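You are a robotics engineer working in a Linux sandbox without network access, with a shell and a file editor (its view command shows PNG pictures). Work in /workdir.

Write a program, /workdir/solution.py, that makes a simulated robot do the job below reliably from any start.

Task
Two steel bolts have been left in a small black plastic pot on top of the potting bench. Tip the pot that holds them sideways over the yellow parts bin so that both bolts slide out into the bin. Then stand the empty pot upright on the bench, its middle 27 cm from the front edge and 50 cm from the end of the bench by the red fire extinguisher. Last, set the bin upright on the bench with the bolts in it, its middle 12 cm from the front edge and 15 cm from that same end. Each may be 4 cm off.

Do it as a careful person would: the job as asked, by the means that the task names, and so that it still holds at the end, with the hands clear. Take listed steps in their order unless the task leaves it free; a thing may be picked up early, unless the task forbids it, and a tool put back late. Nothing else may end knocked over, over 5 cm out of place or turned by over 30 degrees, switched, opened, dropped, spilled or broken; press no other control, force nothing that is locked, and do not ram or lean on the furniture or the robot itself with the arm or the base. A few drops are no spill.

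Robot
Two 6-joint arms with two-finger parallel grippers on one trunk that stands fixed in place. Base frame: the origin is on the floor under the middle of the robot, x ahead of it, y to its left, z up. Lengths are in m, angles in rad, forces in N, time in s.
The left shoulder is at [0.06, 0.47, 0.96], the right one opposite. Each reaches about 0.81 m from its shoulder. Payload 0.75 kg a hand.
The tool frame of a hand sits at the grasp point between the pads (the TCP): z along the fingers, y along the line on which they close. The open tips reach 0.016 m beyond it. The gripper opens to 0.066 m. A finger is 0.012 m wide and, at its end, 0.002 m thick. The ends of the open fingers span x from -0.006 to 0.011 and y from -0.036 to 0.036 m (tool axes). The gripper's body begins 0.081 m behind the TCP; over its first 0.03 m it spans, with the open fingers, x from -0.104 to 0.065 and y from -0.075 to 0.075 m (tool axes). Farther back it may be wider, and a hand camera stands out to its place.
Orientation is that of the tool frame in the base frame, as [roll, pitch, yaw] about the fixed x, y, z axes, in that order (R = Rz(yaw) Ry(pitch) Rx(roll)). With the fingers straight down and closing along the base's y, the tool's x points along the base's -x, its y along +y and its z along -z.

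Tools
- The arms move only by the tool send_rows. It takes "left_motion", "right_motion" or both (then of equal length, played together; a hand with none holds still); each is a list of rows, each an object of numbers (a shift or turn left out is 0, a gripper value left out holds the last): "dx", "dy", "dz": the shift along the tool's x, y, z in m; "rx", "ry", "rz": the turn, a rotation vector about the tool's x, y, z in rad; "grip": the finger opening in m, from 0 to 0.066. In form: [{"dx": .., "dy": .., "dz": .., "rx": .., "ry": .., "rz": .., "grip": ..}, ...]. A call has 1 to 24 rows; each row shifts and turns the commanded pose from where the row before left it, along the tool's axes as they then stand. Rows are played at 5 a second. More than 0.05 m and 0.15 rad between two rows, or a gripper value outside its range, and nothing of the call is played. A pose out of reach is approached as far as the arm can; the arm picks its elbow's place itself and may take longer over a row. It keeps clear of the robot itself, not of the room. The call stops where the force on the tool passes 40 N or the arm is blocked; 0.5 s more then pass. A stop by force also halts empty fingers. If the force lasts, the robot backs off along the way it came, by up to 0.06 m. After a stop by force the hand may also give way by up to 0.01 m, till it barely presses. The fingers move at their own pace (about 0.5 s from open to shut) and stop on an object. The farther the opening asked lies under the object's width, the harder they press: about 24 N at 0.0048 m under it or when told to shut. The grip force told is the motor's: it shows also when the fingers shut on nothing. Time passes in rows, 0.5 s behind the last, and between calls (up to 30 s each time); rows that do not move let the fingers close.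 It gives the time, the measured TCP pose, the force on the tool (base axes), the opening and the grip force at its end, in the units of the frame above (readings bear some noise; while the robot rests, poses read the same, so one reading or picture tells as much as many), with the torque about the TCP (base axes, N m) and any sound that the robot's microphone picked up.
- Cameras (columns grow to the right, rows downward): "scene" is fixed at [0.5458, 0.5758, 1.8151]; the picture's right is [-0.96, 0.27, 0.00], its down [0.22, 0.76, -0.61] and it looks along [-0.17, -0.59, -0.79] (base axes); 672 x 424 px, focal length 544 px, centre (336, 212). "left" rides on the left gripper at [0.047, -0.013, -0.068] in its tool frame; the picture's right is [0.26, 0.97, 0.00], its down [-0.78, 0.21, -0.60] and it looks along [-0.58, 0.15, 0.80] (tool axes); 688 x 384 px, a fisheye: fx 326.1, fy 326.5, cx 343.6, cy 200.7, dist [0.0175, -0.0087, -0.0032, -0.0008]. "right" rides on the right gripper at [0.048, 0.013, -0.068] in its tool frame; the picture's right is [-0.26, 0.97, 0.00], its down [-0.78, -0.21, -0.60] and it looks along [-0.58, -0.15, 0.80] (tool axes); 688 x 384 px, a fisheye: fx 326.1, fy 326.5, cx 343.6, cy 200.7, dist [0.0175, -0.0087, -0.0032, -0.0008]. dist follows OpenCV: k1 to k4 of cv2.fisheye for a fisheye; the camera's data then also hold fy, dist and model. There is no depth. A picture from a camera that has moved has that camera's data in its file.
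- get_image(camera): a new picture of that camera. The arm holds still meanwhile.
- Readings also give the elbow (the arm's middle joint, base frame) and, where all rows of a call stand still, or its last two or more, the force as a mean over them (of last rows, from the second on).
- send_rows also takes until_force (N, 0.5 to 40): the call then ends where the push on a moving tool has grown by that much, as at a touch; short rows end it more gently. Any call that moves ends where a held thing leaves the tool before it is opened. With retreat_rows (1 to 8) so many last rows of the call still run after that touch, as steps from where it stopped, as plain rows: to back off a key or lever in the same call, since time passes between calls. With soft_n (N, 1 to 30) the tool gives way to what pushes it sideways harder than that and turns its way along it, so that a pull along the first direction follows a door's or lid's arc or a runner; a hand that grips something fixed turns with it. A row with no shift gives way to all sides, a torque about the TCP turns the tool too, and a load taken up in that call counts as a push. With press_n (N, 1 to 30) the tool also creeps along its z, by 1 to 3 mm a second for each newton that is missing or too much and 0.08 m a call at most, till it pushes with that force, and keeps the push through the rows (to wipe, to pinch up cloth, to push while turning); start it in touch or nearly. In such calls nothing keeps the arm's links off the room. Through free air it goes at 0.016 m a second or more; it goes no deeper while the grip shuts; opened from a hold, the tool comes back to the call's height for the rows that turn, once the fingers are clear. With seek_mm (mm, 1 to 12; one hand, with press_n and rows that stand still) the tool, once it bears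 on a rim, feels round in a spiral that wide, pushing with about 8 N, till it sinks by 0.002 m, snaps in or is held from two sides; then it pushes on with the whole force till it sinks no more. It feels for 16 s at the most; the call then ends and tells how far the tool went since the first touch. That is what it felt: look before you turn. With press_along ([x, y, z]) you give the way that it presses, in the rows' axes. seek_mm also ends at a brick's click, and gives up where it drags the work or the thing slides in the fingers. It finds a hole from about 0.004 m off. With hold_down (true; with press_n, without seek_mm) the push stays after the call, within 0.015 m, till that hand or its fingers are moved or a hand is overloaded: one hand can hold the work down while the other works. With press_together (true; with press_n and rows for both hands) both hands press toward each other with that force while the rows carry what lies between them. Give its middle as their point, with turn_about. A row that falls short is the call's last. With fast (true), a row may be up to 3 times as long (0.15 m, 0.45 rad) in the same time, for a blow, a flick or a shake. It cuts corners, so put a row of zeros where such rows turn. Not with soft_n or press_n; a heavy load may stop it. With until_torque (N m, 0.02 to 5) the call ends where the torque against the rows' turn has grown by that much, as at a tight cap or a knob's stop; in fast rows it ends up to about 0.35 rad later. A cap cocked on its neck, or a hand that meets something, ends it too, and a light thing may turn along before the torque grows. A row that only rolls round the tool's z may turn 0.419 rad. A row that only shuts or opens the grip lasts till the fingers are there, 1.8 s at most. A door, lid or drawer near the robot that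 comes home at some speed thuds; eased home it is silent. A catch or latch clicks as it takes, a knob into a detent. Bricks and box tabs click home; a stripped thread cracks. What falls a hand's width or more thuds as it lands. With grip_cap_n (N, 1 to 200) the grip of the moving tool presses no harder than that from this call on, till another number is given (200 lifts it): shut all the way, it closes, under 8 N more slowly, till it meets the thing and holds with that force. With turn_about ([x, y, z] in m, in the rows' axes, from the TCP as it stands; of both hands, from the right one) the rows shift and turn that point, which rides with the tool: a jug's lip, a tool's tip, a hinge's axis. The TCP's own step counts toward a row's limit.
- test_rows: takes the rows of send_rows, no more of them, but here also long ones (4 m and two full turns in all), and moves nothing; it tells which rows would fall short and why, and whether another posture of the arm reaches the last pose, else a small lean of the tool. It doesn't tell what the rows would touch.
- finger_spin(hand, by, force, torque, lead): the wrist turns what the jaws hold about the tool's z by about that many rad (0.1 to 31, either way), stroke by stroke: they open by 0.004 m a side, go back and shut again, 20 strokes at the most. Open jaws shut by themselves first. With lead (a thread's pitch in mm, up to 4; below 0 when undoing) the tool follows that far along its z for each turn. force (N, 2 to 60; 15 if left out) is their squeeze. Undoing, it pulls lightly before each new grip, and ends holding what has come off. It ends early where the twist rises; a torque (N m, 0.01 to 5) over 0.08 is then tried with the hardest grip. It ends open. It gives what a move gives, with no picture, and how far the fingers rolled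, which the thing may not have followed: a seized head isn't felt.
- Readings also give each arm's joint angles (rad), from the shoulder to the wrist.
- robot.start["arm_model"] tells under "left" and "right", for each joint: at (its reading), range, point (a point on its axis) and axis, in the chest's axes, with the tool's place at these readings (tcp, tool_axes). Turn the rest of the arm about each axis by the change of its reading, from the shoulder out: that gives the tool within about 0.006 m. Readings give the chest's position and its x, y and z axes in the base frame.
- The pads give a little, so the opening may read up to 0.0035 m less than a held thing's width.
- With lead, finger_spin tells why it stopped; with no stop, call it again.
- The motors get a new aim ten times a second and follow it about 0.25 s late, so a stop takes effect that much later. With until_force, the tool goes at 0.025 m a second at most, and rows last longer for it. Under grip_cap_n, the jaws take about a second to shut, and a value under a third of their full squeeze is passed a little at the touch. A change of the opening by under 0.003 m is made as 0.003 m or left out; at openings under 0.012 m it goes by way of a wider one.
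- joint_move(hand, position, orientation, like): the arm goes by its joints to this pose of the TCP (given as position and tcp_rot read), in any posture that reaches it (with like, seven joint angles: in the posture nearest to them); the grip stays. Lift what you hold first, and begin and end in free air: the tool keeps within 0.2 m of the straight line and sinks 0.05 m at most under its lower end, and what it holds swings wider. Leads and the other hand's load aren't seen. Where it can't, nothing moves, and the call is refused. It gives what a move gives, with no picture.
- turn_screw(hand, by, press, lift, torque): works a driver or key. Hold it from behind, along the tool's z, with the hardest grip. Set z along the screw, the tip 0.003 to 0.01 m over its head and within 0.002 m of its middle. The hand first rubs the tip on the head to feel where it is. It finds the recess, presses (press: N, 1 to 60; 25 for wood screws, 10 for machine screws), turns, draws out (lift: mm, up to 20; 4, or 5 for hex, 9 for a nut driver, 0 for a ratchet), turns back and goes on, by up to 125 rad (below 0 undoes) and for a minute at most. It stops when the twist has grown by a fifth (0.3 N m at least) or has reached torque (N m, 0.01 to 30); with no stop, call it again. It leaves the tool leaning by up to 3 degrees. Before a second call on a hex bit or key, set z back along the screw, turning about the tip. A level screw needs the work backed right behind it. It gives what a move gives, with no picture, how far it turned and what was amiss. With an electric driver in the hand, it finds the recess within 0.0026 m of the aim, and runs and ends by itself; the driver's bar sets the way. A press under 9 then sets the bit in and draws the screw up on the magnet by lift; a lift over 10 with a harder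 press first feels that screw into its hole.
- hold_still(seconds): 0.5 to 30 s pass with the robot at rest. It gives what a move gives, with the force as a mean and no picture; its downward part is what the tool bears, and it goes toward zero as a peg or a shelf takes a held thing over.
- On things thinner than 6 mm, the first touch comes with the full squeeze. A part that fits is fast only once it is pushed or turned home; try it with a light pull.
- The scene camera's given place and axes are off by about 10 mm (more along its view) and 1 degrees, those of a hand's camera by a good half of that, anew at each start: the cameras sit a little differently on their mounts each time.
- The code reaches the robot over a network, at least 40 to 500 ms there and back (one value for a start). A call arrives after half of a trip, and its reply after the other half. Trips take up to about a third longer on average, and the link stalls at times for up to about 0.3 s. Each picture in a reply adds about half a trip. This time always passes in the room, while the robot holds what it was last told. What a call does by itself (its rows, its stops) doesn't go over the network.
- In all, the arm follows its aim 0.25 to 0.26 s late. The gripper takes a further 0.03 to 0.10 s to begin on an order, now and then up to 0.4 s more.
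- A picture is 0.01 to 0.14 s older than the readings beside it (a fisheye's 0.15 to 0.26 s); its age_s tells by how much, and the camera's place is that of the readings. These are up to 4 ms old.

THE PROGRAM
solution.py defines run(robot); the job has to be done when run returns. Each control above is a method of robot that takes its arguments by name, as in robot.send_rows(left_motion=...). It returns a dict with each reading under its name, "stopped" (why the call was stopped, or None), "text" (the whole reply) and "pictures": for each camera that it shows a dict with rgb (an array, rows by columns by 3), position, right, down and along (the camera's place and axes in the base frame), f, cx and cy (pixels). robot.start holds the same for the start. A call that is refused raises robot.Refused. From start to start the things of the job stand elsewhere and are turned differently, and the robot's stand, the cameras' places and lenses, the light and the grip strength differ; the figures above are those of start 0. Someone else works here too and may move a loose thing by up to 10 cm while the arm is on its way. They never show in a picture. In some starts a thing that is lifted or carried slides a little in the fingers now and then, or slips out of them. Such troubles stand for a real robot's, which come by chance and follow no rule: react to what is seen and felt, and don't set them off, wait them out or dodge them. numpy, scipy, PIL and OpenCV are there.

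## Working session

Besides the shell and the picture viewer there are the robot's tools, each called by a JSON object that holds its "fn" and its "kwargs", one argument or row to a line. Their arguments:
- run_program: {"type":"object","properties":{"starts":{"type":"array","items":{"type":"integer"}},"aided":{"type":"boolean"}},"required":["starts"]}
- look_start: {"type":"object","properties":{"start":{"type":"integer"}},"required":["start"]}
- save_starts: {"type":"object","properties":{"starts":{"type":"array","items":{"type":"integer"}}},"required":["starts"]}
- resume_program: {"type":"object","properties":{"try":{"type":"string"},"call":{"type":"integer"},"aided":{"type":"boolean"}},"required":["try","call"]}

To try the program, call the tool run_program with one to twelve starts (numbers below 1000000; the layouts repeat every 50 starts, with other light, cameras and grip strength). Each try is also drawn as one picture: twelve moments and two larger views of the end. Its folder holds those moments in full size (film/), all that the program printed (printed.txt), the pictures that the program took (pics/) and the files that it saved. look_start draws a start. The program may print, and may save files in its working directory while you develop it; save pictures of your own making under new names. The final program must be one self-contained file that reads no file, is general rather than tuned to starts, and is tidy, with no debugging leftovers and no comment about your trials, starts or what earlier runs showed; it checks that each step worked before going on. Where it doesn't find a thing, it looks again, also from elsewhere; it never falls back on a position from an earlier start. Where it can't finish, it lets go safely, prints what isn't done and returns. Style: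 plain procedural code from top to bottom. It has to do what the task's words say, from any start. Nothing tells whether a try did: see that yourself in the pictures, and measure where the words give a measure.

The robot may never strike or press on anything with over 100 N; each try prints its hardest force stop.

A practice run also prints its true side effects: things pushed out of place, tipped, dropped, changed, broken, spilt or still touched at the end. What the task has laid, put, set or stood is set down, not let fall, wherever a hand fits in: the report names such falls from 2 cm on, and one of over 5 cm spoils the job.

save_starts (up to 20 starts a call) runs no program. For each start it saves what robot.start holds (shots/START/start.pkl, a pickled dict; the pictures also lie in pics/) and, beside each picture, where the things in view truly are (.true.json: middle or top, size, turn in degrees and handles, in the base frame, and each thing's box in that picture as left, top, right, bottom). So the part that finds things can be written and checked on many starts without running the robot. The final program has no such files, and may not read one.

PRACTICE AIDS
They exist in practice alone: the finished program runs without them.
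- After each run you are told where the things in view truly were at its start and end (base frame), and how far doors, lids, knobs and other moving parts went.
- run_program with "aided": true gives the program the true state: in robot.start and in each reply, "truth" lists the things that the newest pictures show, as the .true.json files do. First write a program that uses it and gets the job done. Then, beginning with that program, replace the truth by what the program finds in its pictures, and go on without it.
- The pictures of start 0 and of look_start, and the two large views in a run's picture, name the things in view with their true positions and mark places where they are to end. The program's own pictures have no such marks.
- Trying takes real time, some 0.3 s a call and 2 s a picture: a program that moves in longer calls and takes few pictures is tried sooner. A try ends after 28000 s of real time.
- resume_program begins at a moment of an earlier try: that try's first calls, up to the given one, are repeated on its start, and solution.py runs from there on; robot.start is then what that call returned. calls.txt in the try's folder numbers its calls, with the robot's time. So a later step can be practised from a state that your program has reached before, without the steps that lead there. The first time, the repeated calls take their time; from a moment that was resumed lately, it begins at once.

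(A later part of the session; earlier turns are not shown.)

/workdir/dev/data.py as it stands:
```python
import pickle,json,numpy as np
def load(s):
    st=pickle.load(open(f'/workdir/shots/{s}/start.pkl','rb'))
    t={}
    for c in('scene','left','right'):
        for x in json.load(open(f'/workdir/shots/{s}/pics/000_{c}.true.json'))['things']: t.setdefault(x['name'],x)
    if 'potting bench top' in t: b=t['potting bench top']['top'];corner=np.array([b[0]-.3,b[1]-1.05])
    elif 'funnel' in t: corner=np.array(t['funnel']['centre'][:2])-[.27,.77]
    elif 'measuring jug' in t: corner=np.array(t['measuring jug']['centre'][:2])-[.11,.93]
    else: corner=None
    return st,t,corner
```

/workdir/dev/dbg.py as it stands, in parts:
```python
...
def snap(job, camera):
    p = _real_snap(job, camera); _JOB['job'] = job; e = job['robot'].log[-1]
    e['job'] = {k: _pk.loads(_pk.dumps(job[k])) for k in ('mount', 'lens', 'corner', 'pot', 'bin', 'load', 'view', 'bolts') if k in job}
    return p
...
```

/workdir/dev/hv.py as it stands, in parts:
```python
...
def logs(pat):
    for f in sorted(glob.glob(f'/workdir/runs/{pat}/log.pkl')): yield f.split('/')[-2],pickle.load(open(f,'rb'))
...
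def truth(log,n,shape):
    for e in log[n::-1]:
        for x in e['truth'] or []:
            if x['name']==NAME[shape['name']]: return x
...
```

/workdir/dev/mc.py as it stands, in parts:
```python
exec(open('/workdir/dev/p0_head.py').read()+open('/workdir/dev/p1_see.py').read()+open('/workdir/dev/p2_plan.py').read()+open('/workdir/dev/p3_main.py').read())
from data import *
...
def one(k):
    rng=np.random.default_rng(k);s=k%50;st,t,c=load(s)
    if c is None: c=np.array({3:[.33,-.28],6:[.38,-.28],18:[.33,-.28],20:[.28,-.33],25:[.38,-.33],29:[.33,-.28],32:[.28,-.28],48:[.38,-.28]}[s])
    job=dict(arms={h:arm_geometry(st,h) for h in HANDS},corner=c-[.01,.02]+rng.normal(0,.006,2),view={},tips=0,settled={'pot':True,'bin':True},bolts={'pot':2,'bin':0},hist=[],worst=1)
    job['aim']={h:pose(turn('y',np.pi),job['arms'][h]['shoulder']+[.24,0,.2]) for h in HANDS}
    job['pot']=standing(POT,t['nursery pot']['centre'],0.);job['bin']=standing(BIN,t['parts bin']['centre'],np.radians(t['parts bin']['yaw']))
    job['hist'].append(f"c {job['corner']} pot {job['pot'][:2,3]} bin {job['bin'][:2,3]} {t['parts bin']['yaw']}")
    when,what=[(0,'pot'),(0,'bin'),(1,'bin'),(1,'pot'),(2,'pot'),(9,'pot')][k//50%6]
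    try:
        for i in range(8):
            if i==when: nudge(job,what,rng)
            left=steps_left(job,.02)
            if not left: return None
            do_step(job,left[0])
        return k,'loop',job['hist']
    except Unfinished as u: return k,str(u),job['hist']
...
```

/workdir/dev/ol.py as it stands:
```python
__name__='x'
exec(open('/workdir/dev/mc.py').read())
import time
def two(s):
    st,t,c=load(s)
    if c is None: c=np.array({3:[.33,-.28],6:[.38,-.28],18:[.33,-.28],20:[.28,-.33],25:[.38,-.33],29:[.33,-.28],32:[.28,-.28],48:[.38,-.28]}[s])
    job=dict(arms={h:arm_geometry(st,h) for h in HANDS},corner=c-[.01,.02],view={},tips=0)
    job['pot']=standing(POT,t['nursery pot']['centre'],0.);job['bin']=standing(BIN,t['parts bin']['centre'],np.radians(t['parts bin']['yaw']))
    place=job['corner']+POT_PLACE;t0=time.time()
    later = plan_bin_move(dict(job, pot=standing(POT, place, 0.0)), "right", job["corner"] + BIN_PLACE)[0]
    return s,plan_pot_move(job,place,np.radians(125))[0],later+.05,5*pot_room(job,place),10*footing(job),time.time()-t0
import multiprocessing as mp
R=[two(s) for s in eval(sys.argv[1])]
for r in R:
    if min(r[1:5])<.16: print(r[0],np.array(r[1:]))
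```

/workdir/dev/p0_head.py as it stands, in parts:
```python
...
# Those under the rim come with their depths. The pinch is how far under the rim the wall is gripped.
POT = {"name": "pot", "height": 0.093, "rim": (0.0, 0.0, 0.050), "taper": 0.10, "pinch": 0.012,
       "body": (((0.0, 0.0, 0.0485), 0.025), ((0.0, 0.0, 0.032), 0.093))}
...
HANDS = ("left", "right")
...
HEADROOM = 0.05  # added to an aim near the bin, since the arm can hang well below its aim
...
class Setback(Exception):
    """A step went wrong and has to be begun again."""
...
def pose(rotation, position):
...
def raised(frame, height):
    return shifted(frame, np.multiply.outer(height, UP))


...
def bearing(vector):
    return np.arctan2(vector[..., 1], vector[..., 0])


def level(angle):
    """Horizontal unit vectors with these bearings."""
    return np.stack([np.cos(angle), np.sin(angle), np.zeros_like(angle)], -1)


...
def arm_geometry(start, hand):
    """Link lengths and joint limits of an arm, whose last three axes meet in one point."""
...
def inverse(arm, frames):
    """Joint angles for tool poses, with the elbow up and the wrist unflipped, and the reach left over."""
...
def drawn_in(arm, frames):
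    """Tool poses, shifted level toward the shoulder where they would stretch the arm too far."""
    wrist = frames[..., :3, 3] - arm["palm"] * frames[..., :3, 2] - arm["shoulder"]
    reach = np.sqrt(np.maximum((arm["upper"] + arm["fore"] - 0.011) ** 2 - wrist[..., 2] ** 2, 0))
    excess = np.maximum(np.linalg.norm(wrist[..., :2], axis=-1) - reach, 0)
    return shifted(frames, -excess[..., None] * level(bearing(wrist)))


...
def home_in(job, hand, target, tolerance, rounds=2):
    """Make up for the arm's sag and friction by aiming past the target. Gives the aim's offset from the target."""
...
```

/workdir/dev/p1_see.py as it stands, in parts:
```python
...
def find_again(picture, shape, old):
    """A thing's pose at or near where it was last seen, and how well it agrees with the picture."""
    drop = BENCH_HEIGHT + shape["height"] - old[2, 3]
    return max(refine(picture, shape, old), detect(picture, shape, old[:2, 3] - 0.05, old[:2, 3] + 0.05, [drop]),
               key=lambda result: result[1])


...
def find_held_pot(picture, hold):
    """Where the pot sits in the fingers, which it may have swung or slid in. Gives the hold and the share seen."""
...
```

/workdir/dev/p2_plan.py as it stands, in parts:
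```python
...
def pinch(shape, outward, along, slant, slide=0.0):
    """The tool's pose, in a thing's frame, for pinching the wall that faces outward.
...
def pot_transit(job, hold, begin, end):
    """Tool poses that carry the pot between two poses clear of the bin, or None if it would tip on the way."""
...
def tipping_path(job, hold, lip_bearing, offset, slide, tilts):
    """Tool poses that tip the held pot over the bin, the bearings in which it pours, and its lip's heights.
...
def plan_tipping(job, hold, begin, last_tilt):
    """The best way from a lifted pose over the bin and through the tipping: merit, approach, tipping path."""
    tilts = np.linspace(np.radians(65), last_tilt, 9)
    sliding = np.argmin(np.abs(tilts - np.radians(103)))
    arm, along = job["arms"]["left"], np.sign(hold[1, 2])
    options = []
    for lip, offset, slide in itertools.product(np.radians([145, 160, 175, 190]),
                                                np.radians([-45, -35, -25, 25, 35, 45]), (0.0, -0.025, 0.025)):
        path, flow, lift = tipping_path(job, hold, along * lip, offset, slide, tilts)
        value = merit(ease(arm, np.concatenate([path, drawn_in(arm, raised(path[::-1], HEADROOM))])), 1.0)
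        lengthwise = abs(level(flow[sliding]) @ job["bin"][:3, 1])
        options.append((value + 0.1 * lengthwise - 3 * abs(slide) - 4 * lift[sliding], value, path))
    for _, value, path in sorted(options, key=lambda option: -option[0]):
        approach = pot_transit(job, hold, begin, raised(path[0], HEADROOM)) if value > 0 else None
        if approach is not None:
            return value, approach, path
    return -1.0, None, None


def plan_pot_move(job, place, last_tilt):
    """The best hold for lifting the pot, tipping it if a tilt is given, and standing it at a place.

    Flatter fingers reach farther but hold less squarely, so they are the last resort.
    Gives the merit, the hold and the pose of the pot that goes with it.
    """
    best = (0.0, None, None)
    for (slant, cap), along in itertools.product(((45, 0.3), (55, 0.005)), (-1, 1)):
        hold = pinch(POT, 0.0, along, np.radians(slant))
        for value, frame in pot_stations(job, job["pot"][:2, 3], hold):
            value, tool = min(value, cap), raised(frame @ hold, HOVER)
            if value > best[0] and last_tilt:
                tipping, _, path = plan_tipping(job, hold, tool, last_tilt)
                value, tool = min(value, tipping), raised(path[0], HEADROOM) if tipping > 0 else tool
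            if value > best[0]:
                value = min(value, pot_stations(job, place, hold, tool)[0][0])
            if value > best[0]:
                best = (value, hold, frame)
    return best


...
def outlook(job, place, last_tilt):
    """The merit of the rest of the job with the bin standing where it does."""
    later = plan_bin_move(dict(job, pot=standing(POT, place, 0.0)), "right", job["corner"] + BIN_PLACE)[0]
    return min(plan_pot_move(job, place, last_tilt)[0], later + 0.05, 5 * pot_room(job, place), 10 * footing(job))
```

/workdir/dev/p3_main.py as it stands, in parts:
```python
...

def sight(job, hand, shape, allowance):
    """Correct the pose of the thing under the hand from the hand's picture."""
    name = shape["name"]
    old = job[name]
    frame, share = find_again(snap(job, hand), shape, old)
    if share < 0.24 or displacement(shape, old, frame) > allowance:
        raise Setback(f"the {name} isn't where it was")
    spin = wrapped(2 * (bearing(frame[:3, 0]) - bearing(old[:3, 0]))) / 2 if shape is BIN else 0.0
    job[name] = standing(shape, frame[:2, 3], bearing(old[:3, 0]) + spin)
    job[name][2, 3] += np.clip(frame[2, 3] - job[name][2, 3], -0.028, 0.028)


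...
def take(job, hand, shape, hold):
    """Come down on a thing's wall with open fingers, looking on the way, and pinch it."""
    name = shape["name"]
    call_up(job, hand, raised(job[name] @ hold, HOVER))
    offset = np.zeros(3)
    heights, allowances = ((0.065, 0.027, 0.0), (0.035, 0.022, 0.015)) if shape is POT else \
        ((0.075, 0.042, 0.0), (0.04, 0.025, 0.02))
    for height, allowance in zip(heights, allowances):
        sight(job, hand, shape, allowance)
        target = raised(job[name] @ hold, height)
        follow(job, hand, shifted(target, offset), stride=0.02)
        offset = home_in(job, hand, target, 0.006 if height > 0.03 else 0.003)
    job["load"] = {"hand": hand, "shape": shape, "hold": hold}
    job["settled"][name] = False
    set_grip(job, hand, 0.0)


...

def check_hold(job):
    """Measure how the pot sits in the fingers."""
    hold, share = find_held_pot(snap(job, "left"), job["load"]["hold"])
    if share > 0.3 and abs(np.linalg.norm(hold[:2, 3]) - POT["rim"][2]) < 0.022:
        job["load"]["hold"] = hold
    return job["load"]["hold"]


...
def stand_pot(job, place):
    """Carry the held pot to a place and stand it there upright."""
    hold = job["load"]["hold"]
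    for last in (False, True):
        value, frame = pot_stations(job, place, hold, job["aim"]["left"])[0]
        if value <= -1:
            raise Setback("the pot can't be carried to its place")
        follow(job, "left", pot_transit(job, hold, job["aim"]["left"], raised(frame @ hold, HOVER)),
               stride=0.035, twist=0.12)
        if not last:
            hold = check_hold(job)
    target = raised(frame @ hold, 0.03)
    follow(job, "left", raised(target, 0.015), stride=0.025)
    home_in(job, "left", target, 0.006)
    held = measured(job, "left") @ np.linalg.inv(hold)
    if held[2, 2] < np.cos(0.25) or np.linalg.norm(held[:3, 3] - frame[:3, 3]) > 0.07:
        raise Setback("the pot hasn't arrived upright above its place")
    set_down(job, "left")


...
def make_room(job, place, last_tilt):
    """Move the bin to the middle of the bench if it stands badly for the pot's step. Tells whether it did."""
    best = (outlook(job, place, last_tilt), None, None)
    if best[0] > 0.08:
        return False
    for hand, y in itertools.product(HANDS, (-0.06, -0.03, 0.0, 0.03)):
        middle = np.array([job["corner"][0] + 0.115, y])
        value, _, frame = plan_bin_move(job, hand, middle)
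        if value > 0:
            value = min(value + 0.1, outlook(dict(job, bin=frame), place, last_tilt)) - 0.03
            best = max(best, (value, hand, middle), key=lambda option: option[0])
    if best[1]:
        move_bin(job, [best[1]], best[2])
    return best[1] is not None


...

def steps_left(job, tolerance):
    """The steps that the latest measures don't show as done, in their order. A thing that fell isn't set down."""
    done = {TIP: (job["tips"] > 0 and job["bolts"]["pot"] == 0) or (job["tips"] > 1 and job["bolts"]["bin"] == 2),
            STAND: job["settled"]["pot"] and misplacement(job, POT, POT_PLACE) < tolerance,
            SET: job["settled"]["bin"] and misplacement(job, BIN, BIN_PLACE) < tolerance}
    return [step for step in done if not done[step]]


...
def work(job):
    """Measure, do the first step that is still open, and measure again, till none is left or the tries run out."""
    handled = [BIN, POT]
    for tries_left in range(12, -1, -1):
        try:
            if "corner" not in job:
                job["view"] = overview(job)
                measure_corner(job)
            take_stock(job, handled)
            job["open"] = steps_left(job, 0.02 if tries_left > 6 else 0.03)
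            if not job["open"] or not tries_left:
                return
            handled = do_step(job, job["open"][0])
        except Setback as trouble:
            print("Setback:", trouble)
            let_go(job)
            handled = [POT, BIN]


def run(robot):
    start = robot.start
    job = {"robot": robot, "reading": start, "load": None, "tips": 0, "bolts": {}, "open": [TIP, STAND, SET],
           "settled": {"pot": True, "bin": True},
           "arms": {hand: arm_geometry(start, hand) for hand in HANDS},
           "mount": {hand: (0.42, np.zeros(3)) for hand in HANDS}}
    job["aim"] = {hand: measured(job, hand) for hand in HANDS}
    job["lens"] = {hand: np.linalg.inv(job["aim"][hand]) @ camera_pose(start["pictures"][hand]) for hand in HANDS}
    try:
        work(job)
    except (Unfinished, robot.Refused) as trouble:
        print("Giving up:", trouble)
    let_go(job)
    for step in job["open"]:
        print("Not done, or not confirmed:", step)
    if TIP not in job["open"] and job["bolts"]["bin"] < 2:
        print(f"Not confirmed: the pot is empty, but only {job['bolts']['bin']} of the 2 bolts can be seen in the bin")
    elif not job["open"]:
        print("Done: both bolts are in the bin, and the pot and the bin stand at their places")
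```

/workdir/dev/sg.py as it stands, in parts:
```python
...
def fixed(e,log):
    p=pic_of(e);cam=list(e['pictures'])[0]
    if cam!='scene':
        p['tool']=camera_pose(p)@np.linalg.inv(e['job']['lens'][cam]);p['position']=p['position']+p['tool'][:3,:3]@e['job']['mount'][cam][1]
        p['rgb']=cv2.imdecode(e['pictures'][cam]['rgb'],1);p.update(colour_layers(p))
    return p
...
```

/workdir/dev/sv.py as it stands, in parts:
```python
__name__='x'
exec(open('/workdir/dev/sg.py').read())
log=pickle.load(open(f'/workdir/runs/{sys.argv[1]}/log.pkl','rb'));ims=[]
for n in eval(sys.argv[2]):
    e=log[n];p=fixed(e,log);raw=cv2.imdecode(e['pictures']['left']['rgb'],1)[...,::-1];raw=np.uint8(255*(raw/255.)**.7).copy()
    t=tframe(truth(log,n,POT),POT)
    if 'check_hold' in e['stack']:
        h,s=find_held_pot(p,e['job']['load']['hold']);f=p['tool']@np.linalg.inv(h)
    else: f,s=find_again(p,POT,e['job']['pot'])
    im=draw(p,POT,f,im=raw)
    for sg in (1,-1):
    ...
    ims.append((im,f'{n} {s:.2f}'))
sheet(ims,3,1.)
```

View /tmp/r.png

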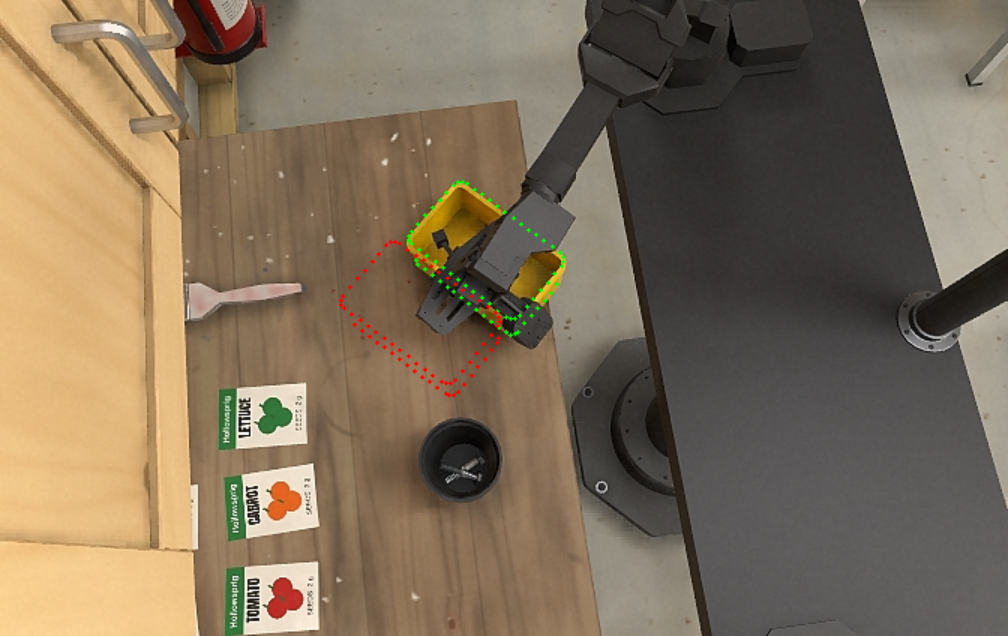

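```bash
cd /workdir/dev; python sv.py 021_start1005 '[14,16,19,23,58,61,63,71,96]' 2>&1 | tail -12
```

```text
23 err [ -7. -12.   1.] lean [-9.4 -6.2] 0.48 (np.float32(0.575891), array([ 0.   , -0.004, -0.005])) (np.float32(0.14191198), array([-0.015,  0.016, -0.015]))
58 err [ -0.   1. -24.] lean [ 0.3 -4.1] 0.88 (np.float32(0.575891), array([ 0.   , -0.004, -0.005])) (np.float32(0.46581972), array([ 0.001, -0.004, -0.005]))
61 err [-10.  -5. -22.] lean [ 1.5 -3.2] 0.56 (np.float32(0.575891), array([ 0.   , -0.004, -0.005])) (np.float32(0.35419136), array([ 0.002, -0.003, -0.009]))
63 err [-14. -10. -22.] lean [-2.6 -8.3] 0.65 (np.float32(0.575891), array([ 0.   , -0.004, -0.005])) (np.float32(0.37734687), array([ 0.004, -0.002, -0.014]))
71 err [-22. -20. -58.] lean [-31.9 -24.3] 0.27 (np.float32(0.575891), array([ 0.   , -0.004, -0.005])) (np.float32(0.19579415), array([-0.005, -0.004,  0.009]))
Traceback (most recent call last):
  File "/workdir/dev/sv.py", line 5, in <module>
    e=log[n];p=fixed(e,log);raw=cv2.imdecode(e['pictures']['left']['rgb'],1)[...,::-1];raw=np.uint8(255*(raw/255.)**.7).copy()
               ~~~~~^^^^^^^
  File "<string>", line 3, in fixed
  File "<string>", line 8, in pic_of
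IndexError: list index out of range
```

```bash
cd /workdir/dev; python sv.py 021_start1005 '[14,16,19,23,58,61,63,71]' >/dev/null 2>&1; ls -la /tmp/r.png
```

```text
-rw-r--r-- 1 agent agent 3355984 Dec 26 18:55 /tmp/r.png
```

View /tmp/r.png

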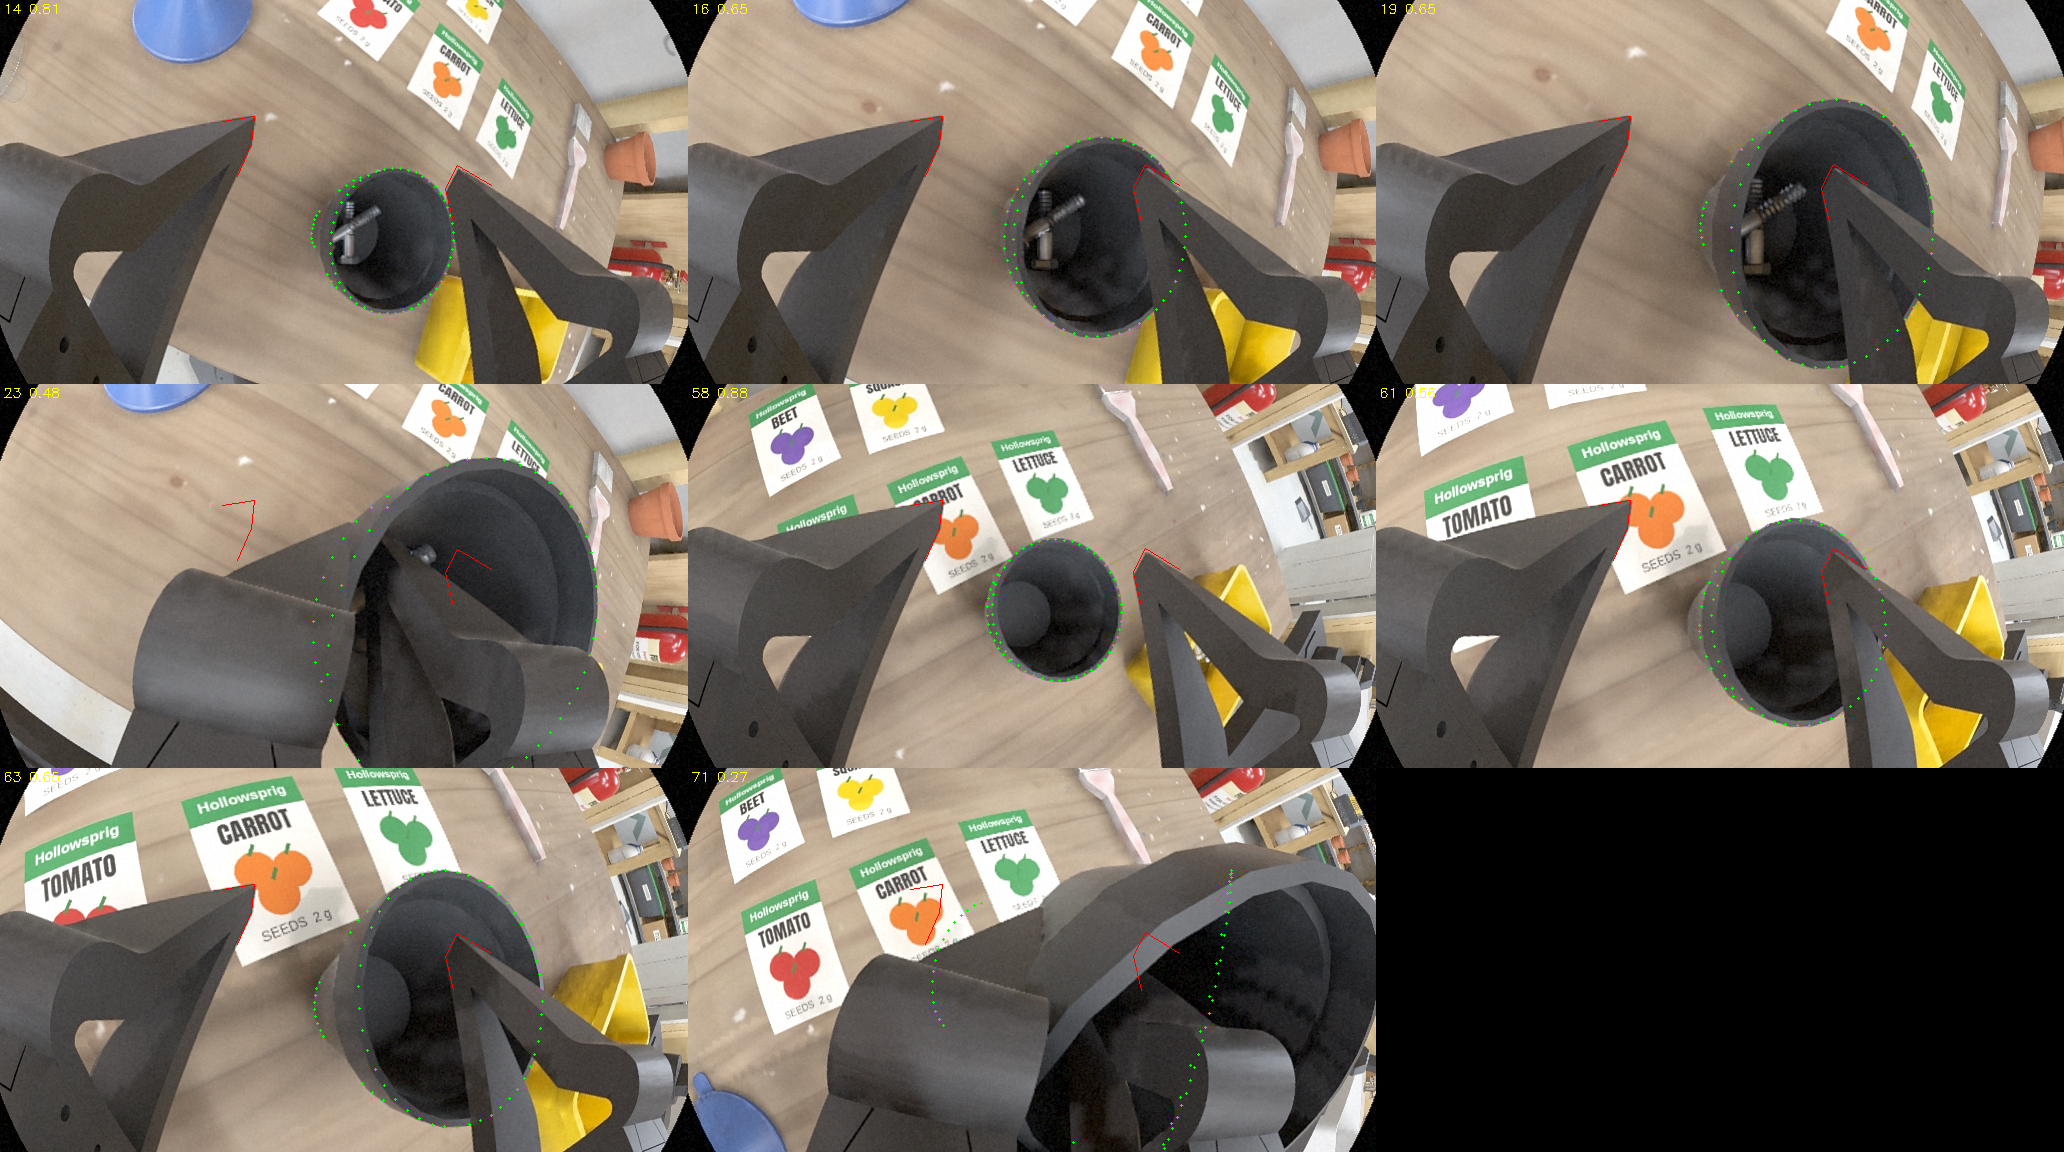

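```bash
cd /workdir/dev; cat > x.py <<'E'
__name__='x'
exec(open('/workdir/dev/sg.py').read())
log=pickle.load(open('/workdir/runs/021_start1010/log.pkl','rb'))
from data import load
st=load(10)[0]
e=log[25]
job=dict(e['job'],arms={h:arm_geometry(st,h) for h in HANDS});arm=job['arms']['left']
p=fixed(e,log);nom=job['load']['hold'];h,s=find_held_pot(p,nom)
tilts=np.linspace(np.radians(65),np.radians(125),9)
print(arm['limits'])
for hold in (nom,h):
  along=np.sign(hold[1,2]);print('hold')
  for lip in (115,130,145,160,175,190,205,220):
    row=''
    for off in (-55,-45,-35,-25,-15,15,25,35,45,55):
        best=None
        for slide in (0,-.025,.025):
            path,flow,lf=tipping_path(job,hold,along*np.radians(lip),np.radians(off),slide,tilts)
            P=np.concatenate([path,drawn_in(arm,raised(path[::-1],HEADROOM))]);j,sp=inverse(arm,P);j=np.unwrap(j,axis=0)
            c=[np.minimum(j-arm['limits'][:,0],arm['limits'][:,1]-j).min(),j[:,4].min()-.15,15*sp.min()]
            ok=pot_transit(job,hold,e['aim']['left'],raised(path[0],HEADROOM)) is not None
            r=(min(c)-.08,'EWR'[np.argmin(c)],ok,lf[5])
            if best is None or r>best: best=r
        row+=f" {best[0]:5.2f}{best[1]}{' ' if best[2] else 'x'}{best[3]*1000:3.0f}"
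    print(lip,row)
E
python x.py
```

```text
[[-3.054  3.054]
 [-1.815  1.222]
 [ 0.035  3.107]
 [-3.054  3.054]
 [-1.833  2.199]
 [-3.054  3.054]]
hold
115  -1.49R  30 -1.48R  30 -1.46R  30 -1.41R  30 -1.36Rx 30 -1.37Rx 30 -1.38Rx 30 -1.39Rx 30 -1.41Rx 30 -1.43Rx 30
130  -1.51Rx 30 -1.40Rx 30 -1.23Rx 30 -1.12Rx 30 -1.03Rx 30 -0.86Rx 30 -0.84Rx 30 -0.84Rx 30 -0.86Rx 30 -0.90Rx 30
145  -1.36Rx 30 -1.15Rx 30 -0.89Rx 30 -0.71Rx 30 -0.56Rx 30 -0.29Ex 30 -0.23Rx 30 -0.24Rx 30 -0.31Rx 30 -0.39Rx 30
160  -1.16Rx 30 -0.87Rx 30 -0.53Rx 30 -0.28Rx 30 -0.06Rx 30 -0.55Ex 30 -0.27Ex 30 -0.10Ex 30  0.03Ex 30  0.08Rx 30
175  -0.96Rx 30 -0.59Rx 30 -0.20Rx 30  0.09Rx 30  0.10Rx 30 -0.90Ex 30 -0.62Ex 30 -0.39Ex 30 -0.20Ex 30 -0.16Rx 30
190  -0.78Rx 30 -0.38Rx 30  0.07Rx 30  0.19Rx 30  0.18Ex 30 -0.27Ex 30  0.04E  30  0.16E  30  0.04E  30 -0.19E  30
205  -0.65Rx 50 -0.21Rx 50  0.09Rx 50  0.31Ex 50  0.13Ex 50  0.03W  50  0.24W  50  0.40E  50  0.28E  50  0.06E  50
220  -0.56Rx 67 -0.11Rx 67  0.15Rx 67  0.22Ex 67  0.07Ex 69  0.07E  69  0.22E  67  0.33E  67  0.26E  67  0.15E  67
hold
115  -0.75R  30 -0.71R  30 -0.70R  30 -0.72R  30 -0.76R  30 -0.92R  30 -1.04R  30 -1.16R  30 -1.29R  30 -1.42R  30
130  -1.01R  30 -0.94R  30 -0.88R  30 -0.85R  30 -0.83R  30 -0.83R  30 -0.89R  30 -0.97R  30 -1.07R  30 -1.17R  30
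145  -1.11R  30 -0.98R  30 -0.87R  30 -0.77R  30 -0.61R  30 -0.54Rx 30 -0.56Rx 30 -0.62Rx 30 -0.70Rx 30 -0.80Rx 30
160  -1.10R  30 -0.91R  30 -0.72R  30 -0.54Rx 30 -0.34Rx 30 -0.71Ex 30 -0.49Ex 30 -0.32Ex 30 -0.27Rx 30 -0.39Rx 30
175  -1.02R  30 -0.76Rx 30 -0.51Rx 30 -0.24Rx 30 -0.01Rx 30 -0.99Ex 30 -0.74Ex 30 -0.51Ex 30 -0.36Rx 30 -0.23Ex 30
190  -0.91Rx 30 -0.59Rx 30 -0.29Rx 30  0.04Rx 30  0.09Rx 30 -1.32Ex 30 -1.05Ex 30 -0.32Ex 30 -0.19Ex 30 -0.13E  30
205  -0.79Rx 42 -0.43Rx 42 -0.08Rx 42  0.09Rx 42  0.16Ex 42 -0.34Ex 42  0.02E  42  0.19E  42  0.27E  42  0.24E  42
220  -0.68Rx 55 -0.29Rx 55  0.09Rx 55  0.23Rx 55  0.13Ex 55 -0.00W  55  0.22W  55  0.40E  55  0.33E  55  0.23E  55
```

```bash
cd /workdir/dev; cat > pd.py <<'E'
__name__='x'
exec(open('/workdir/dev/sg.py').read())
for name,log in logs(sys.argv[1]):
    last=None
    for i,e in enumerate(log):
        if 'move_bin' in e['stack']: continue
        if e['name']=='get_image' and 'sight' in e['stack']: last=e
        if 'set_grip' in e['stack'] and 'take' in e['stack'] and last is not None:
            p=fixed(last,log);f,s=find_again(p,POT,last['job']['pot']);r=e['reading']
            T=pose(Rotation.from_euler('xyz',r['left_tcp_rot']).as_matrix(),r['left_position'])
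            h=np.linalg.inv(f)@T;along=np.sign(h[1,2]);x0=truth(log,i-1,POT);x1=truth(log,i,POT);x2=truth(log,i+1,POT)
            nxt=[q for q in log[i:i+5] if 'check_hold' in q['stack']];hs=''
            if nxt:
                nom=nxt[0]['job']['load']['hold'];m,s2=find_held_pot(fixed(nxt[0],log),nom)
                hs=f"held d{-m[2,3]*1000:.0f} rot{np.degrees(Rotation.from_matrix(nom[:3,:3].T@m[:3,:3]).as_rotvec()).round(0)} s{s2:.2f}"
            print(name[:3],name[9:].ljust(4),f"a{along:+.0f} dz{(f[2,3]-.973)*1000:3.0f} lean{np.degrees(np.arcsin(f[:3,2]@level(bearing(T[:3,3]-f[:3,3])))):3.0f} depth{-h[2,3]*1000:3.0f} r{h[0,3]*1000:.0f} fwd{along*h[1,3]*1000:3.0f} F{log[i-1]['reading']['left_contact_force'][2]:3.0f} w{r['left_gripper_width']*1000:4.1f}>{log[i+1]['reading']['left_gripper_width']*1000:.1f} t{x0['tilt']:.0f}>{x1['tilt']:.0f}>{x2['tilt']:.0f} yaw{(x1['yaw']-x0['yaw'])*along:+.0f}",hs)
            if '1010' in name: break
E
(OMP_NUM_THREADS=1 python pd.py '019*' > /tmp/b.txt & OMP_NUM_THREADS=1 python pd.py '021*' > /tmp/a.txt; wait); cat /tmp/b.txt /tmp/a.txt;  OMP_NUM_THREADS=1 python pd.py '018*'
```

```text
019 19   a+1 dz  4 lean  4 depth 10 r46 fwd  1 F  7 w 7.0>5.3 t0>2>4 yaw+9 held d9 rot[ 0. -5.  1.] s0.73
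019 24   a+1 dz -3 lean -1 depth 14 r45 fwd  2 F  6 w 9.2>6.3 t0>7>10 yaw+12 held d17 rot[  2. -11.   3.] s0.58
019 26   a-1 dz  1 lean  1 depth 12 r48 fwd  0 F  6 w12.7>0.0 t0>3>0 yaw+14 
019 26   a-1 dz -4 lean -1 depth 13 r-10 fwd 44 F  6 w12.3>8.9 t0>5>3 yaw-10 held d15 rot[ 1. -4.  1.] s0.58
019 28   a-1 dz -2 lean  2 depth 10 r46 fwd -0 F  8 w11.9>8.8 t0>5>7 yaw+10 held d10 rot[ 2. -8. -2.] s0.52
019 29   a-1 dz  0 lean  3 depth 10 r47 fwd  0 F  7 w11.5>8.4 t0>2>5 yaw+4 held d10 rot[-0. -4. -1.] s0.52
019 42   a+1 dz -6 lean  2 depth  8 r47 fwd -1 F  7 w 9.0>7.3 t0>5>6 yaw+15 held d13 rot[ 1. -3.  2.] s0.71
019 43   a-1 dz  1 lean  0 depth 13 r35 fwd-34 F  7 w12.6>8.4 t0>4>6 yaw+15 held d16 rot[-2. -3. -2.] s0.44
019 44   a+1 dz -3 lean  1 depth 10 r45 fwd  2 F  6 w 7.0>5.3 t0>3>6 yaw+12 held d11 rot[ 3. -3.  2.] s0.67
019 46   a-1 dz -4 lean  1 depth 10 r47 fwd  0 F  6 w12.4>8.8 t0>4>5 yaw+15 held d9 rot[  0. -11.  -1.] s0.42
019 47   a-1 dz -4 lean  2 depth 10 r38 fwd-26 F  8 w13.9>8.8 t0>4>6 yaw+15 held d28 rot[ 2. 13.  1.] s0.38
019 48   a-1 dz -1 lean -0 depth 12 r45 fwd  0 F  7 w 8.7>8.2 t0>3>3 yaw+6 held d13 rot[-1. -4. -2.] s0.50
019 6    a+1 dz  2 lean  4 depth 10 r-22 fwd 41 F  7 w 8.9>7.4 t0>2>8 yaw-9 held d11 rot[-1. -2. -2.] s0.58
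021 1000 a-1 dz-12 lean -1 depth 12 r45 fwd  2 F  8 w12.9>8.2 t0>9>12 yaw+7 held d22 rot[-3. -2. -3.] s0.46
021 1001 a-1 dz -2 lean  6 depth  6 r47 fwd  3 F  8 w12.8>8.3 t0>2>9 yaw+9 held d7 rot[-0. -3. -0.] s0.58
021 1002 a-1 dz  0 lean  4 depth  8 r48 fwd -1 F  8 w 9.5>7.9 t0>3>5 yaw+11 held d10 rot[ 1. -5. -2.] s0.46
021 1003 a+1 dz  0 lean  2 depth 10 r48 fwd  2 F  6 w12.5>7.8 t0>3>8 yaw+12 held d10 rot[ 1. -9.  2.] s0.62
021 1004 a-1 dz  1 lean -0 depth 12 r48 fwd  0 F  6 w10.8>8.4 t0>3>3 yaw+7 held d7 rot[ 2. -8.  0.] s0.38
021 1005 a-1 dz -1 lean -4 depth 16 r45 fwd -1 F  6 w 7.3>6.3 t0>10>7 yaw+16 held d20 rot[ -1. -12.  -2.] s0.48
021 1005 a-1 dz-22 lean -8 depth 33 r39 fwd -3 F  6 w 5.0>5.0 t18>35>33 yaw-6 held d44 rot[-31.  -9. -31.] s0.27
021 1005 a-1 dz -4 lean -6 depth 20 r0 fwd-44 F  6 w 9.6>5.3 t0>9>15 yaw+10 held d16 rot[  3. -18.   1.] s0.46
021 1007 a+1 dz  1 lean -3 depth 15 r46 fwd -3 F  8 w 8.4>7.9 t0>7>2 yaw+6 held d17 rot[ 1. -8.  2.] s0.58
021 1008 a-1 dz -1 lean -1 depth 12 r43 fwd -1 F  6 w11.6>8.5 t0>4>6 yaw+8 held d14 rot[-2. -9. -2.] s0.56
021 1009 a-1 dz -6 lean -5 depth 17 r44 fwd -0 F  7 w11.9>5.3 t0>11>19 yaw+13 held d20 rot[ -3. -22.  -6.] s0.60
021 1010 a-1 dz -5 lean -2 depth 14 r-3 fwd-44 F  7 w12.8>8.0 t0>8>12 yaw+12 held d16 rot[ -4. -16.  -2.] s0.58
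021 1011 a-1 dz -5 lean -1 depth 13 r41 fwd-23 F  7 w 9.0>8.1 t0>6>3 yaw+8 held d25 rot[ 1. 11. -0.] s0.42
021 1049 a+1 dz  0 lean  2 depth 11 r47 fwd  1 F  6 w 8.8>8.2 t0>2>6 yaw+8 held d11 rot[ 2. -2.  1.] s0.62
018 15   a+1 dz  0 lean  1 depth  8 r46 fwd -1 F  7 w 9.7>8.2 t0>3>5 yaw+1 held d10 rot[ 0. -6.  0.] s0.60
018 24   a+1 dz -5 lean -1 depth  8 r45 fwd -1 F  7 w 6.7>3.3 t0>5>7 yaw+7 held d9 rot[ 0. -9.  1.] s0.58
018 24   a+1 dz -4 lean -1 depth  8 r46 fwd  1 F  6 w 8.9>8.5 t0>3>2 yaw-1 held d7 rot[ 1. -2.  1.] s0.69
018 26   a+1 dz  3 lean -1 depth 10 r45 fwd -2 F  6 w 6.3>3.4 t0>4>7 yaw+3 held d8 rot[ 1. -9.  3.] s0.50
018 28   a-1 dz -2 lean  1 depth  7 r47 fwd  0 F  6 w 8.8>7.8 t0>2>5 yaw+3 held d4 rot[ 1. -5.  0.] s0.52
018 36   a-1 dz -2 lean  2 depth  6 r48 fwd  0 F  6 w 9.1>7.7 t0>3>3 yaw+1 held d13 rot[-3.  4. -3.] s0.44
018 37   a-1 dz -0 lean  7 depth  3 r49 fwd -1 F  7 w 9.8>7.9 t0>1>7 yaw+3 held d3 rot[ 3. -4.  2.] s0.56
018 38   a-1 dz -7 lean -5 depth 11 r47 fwd  1 F  6 w 8.7>0.0 t0>5>0 yaw+1 
018 38   a-1 dz-12 lean -5 depth 11 r7 fwd-46 F  6 w12.1>8.7 t0>8>9 yaw+10 held d17 rot[ -1. -10.  -2.] s0.50
018 39   a-1 dz -6 lean -3 depth 10 r45 fwd -0 F  6 w10.5>0.0 t0>6>0 yaw+6 
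018 39   a+1 dz -6 lean -2 depth  9 r-8 fwd 44 F  6 w 9.6>8.1 t0>6>4 yaw-5 held d11 rot[-1. -7. -4.] s0.54
018 40   a-1 dz -9 lean -1 depth  9 r47 fwd  0 F  6 w11.5>8.3 t0>5>7 yaw+7 held d10 rot[-1. -5. -2.] s0.46
018 41   a-1 dz -1 lean  3 depth  5 r37 fwd-33 F  6 w 9.9>8.4 t0>1>2 yaw+5 held d10 rot[-1.  3. -1.] s0.44
018 42   a+1 dz -4 lean  2 depth  6 r46 fwd  1 F  6 w 5.3>3.9 t0>4>4 yaw+7 held d8 rot[ 1. -2.  1.] s0.73
018 6    a-1 dz  2 lean  4 depth  5 r47 fwd  0 F  6 w 8.5>4.4 t0>1>10 yaw+2 held d5 rot[-3. -6. -4.] s0.56
018 6    a-1 dz  3 lean  4 depth  6 r46 fwd -0 F  7 w10.4>7.8 t0>1>6 yaw+3 held d6 rot[ 1. -5. -2.] s0.58
```

```bash
cd /workdir/dev; python - <<'E'
def sub(f,a,b):
    s=open(f).read();assert s.count(a)==1,(f,a,s.count(a));open(f,'w').write(s.replace(a,b))
sub('p0_head.py','"pinch": 0.012,','"pinch": 0.011,')
sub('p2_plan.py','np.radians([145, 160, 175, 190]),','np.radians([145, 160, 175, 190, 205]),')
sub('p2_plan.py','''        hold = pinch(POT, 0.0, along, np.radians(slant))
''','''        hold = pinch(POT, 0.0, along, np.radians(slant), 0.004)
        seated = pinch(POT, 0.0, along, np.radians(slant - 7))
''')
sub('p2_plan.py','''                tipping, _, path = plan_tipping(job, hold, tool, last_tilt)
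''','''                tipping, _, path = plan_tipping(job, seated, tool, last_tilt)
''')
sub('p2_plan.py','''    Flatter fingers reach farther but hold less squarely, so they are the last resort.
''','''    Flatter fingers reach farther but hold less squarely, so they are the last resort. Once lifted, the pot
    seats itself so that the fingers stand a little steeper in it.
''')
sub('p3_main.py','''def sight(job, hand, shape, allowance):
    """Correct the pose of the thing under the hand from the hand's picture."""
''','''def sight(job, hand, shape, hold, allowance):
    """Correct the pose of the thing under the hand from the hand's picture, with its height as seen at the hold."""
''')
sub('p3_main.py','''    job[name][2, 3] += np.clip(frame[2, 3] - job[name][2, 3], -0.028, 0.028)
''','''    height = frame[2, 3] - frame[:2, 2] @ job[name][:2, :3] @ hold[:3, 3]
    job[name][2, 3] += np.clip(height - job[name][2, 3], -0.025, 0.025)
''')
sub('p3_main.py','sight(job, hand, shape, allowance)\n','sight(job, hand, shape, hold, allowance)\n')
sub('p3_main.py','''        offset = home_in(job, hand, target, 0.006 if height > 0.03 else 0.003)
''','''        offset = home_in(job, hand, target, 0.006 if height > 0.03 else 0.003, 2 if height else 1)
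''')
sub('p3_main.py','''    """Measure how the pot sits in the fingers."""
    hold, share = find_held_pot(snap(job, "left"), job["load"]["hold"])
    if share > 0.3 and abs(np.linalg.norm(hold[:2, 3]) - POT["rim"][2]) < 0.022:
        job["load"]["hold"] = hold
    return job["load"]["hold"]
''','''    """Measure how the pot sits in the fingers. Tells whether it could be seen to sit well."""
    hold, share = find_held_pot(snap(job, "left"), job["load"]["hold"])
    if share < 0.3 or abs(np.linalg.norm(hold[:2, 3]) - POT["rim"][2]) > 0.022:
        return False
    job["load"]["hold"] = hold
    return hold[2, 3] < -0.002
''')
sub('p3_main.py','''    hold = job["load"]["hold"]
    for last in (False, True):
        value''','''    for last in (False, True):
        hold = job["load"]["hold"]
        value''')
sub('p3_main.py','''            hold = check_hold(job)
    target''','''            check_hold(job)
    target''')
sub('p3_main.py','''    hold = check_hold(job)
    value, approach, path = plan_tipping(job, hold, job["aim"]["left"], last_tilt)
    if value <= 0:
''','''    if not check_hold(job) and job["strict"]:
        raise Setback("the pot doesn't sit well in the fingers")
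    value, approach, path = plan_tipping(job, job["load"]["hold"], job["aim"]["left"], last_tilt)
    if value <= 0:
        job["doubt"] += 0.15
''')
sub('p3_main.py','''    best = (outlook(job, place, last_tilt), None, None)
''','''    best = (outlook(job, place, last_tilt) - job["doubt"], None, None)
''')
sub('p3_main.py','''    if best[1]:
        move_bin''','''    if best[1]:
        job["doubt"] = 0.0
        move_bin''')
sub('p3_main.py','''def steps_left(job, tolerance):
    """The steps that the latest measures don't show as done, in their order. A thing that fell isn't set down."""
''','''def steps_left(job):
    """The steps that the latest measures don't show as done, in their order. A thing that fell isn't set down."""
    tolerance = 0.02 if job["strict"] else 0.03
''')
sub('p3_main.py','''        try:
            if "corner" not in job:''','''        job["strict"] = tries_left > 7
        try:
            if "corner" not in job:''')
sub('p3_main.py','steps_left(job, 0.02 if tries_left > 6 else 0.03)','steps_left(job)')
sub('p3_main.py','''"settled": {"pot": True, "bin": True},
''','''"settled": {"pot": True, "bin": True}, "doubt": 0.0,
''')
sub('mc.py',"view={},tips=0,","view={},tips=0,doubt=0.,strict=True,")
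sub('mc.py',"steps_left(job,.02)","steps_left(job)")
E
sh build.sh dbg.py; (OMP_NUM_THREADS=1 python ol.py 'range(25)' > /tmp/a.txt & OMP_NUM_THREADS=1 python ol.py 'range(25,50)' > /tmp/b.txt; wait); cat /tmp/a.txt /tmp/b.txt
```

```text
3 [0.256 0.05  0.136 1.09  0.325]
6 [0.    0.05  0.094 1.06  1.034]
14 [0.175 0.325 0.127 0.58  0.171]
15 [0.068 0.33  0.441 0.91  0.447]
19 [0.175 0.23  0.066 0.7   0.24 ]
22 [ 0.05   0.083 -0.019  1.24   0.394]
24 [ 0.214  0.076 -0.034  1.07   0.35 ]
25 [0.215 0.264 0.14  0.78  0.436]
30 [0.212 0.346 0.685 0.16  0.608]
31 [0.044 0.346 0.833 0.85  0.599]
38 [0.274 0.346 0.754 0.04  0.175]
45 [0.085 0.346 0.727 1.09  0.65 ]
```

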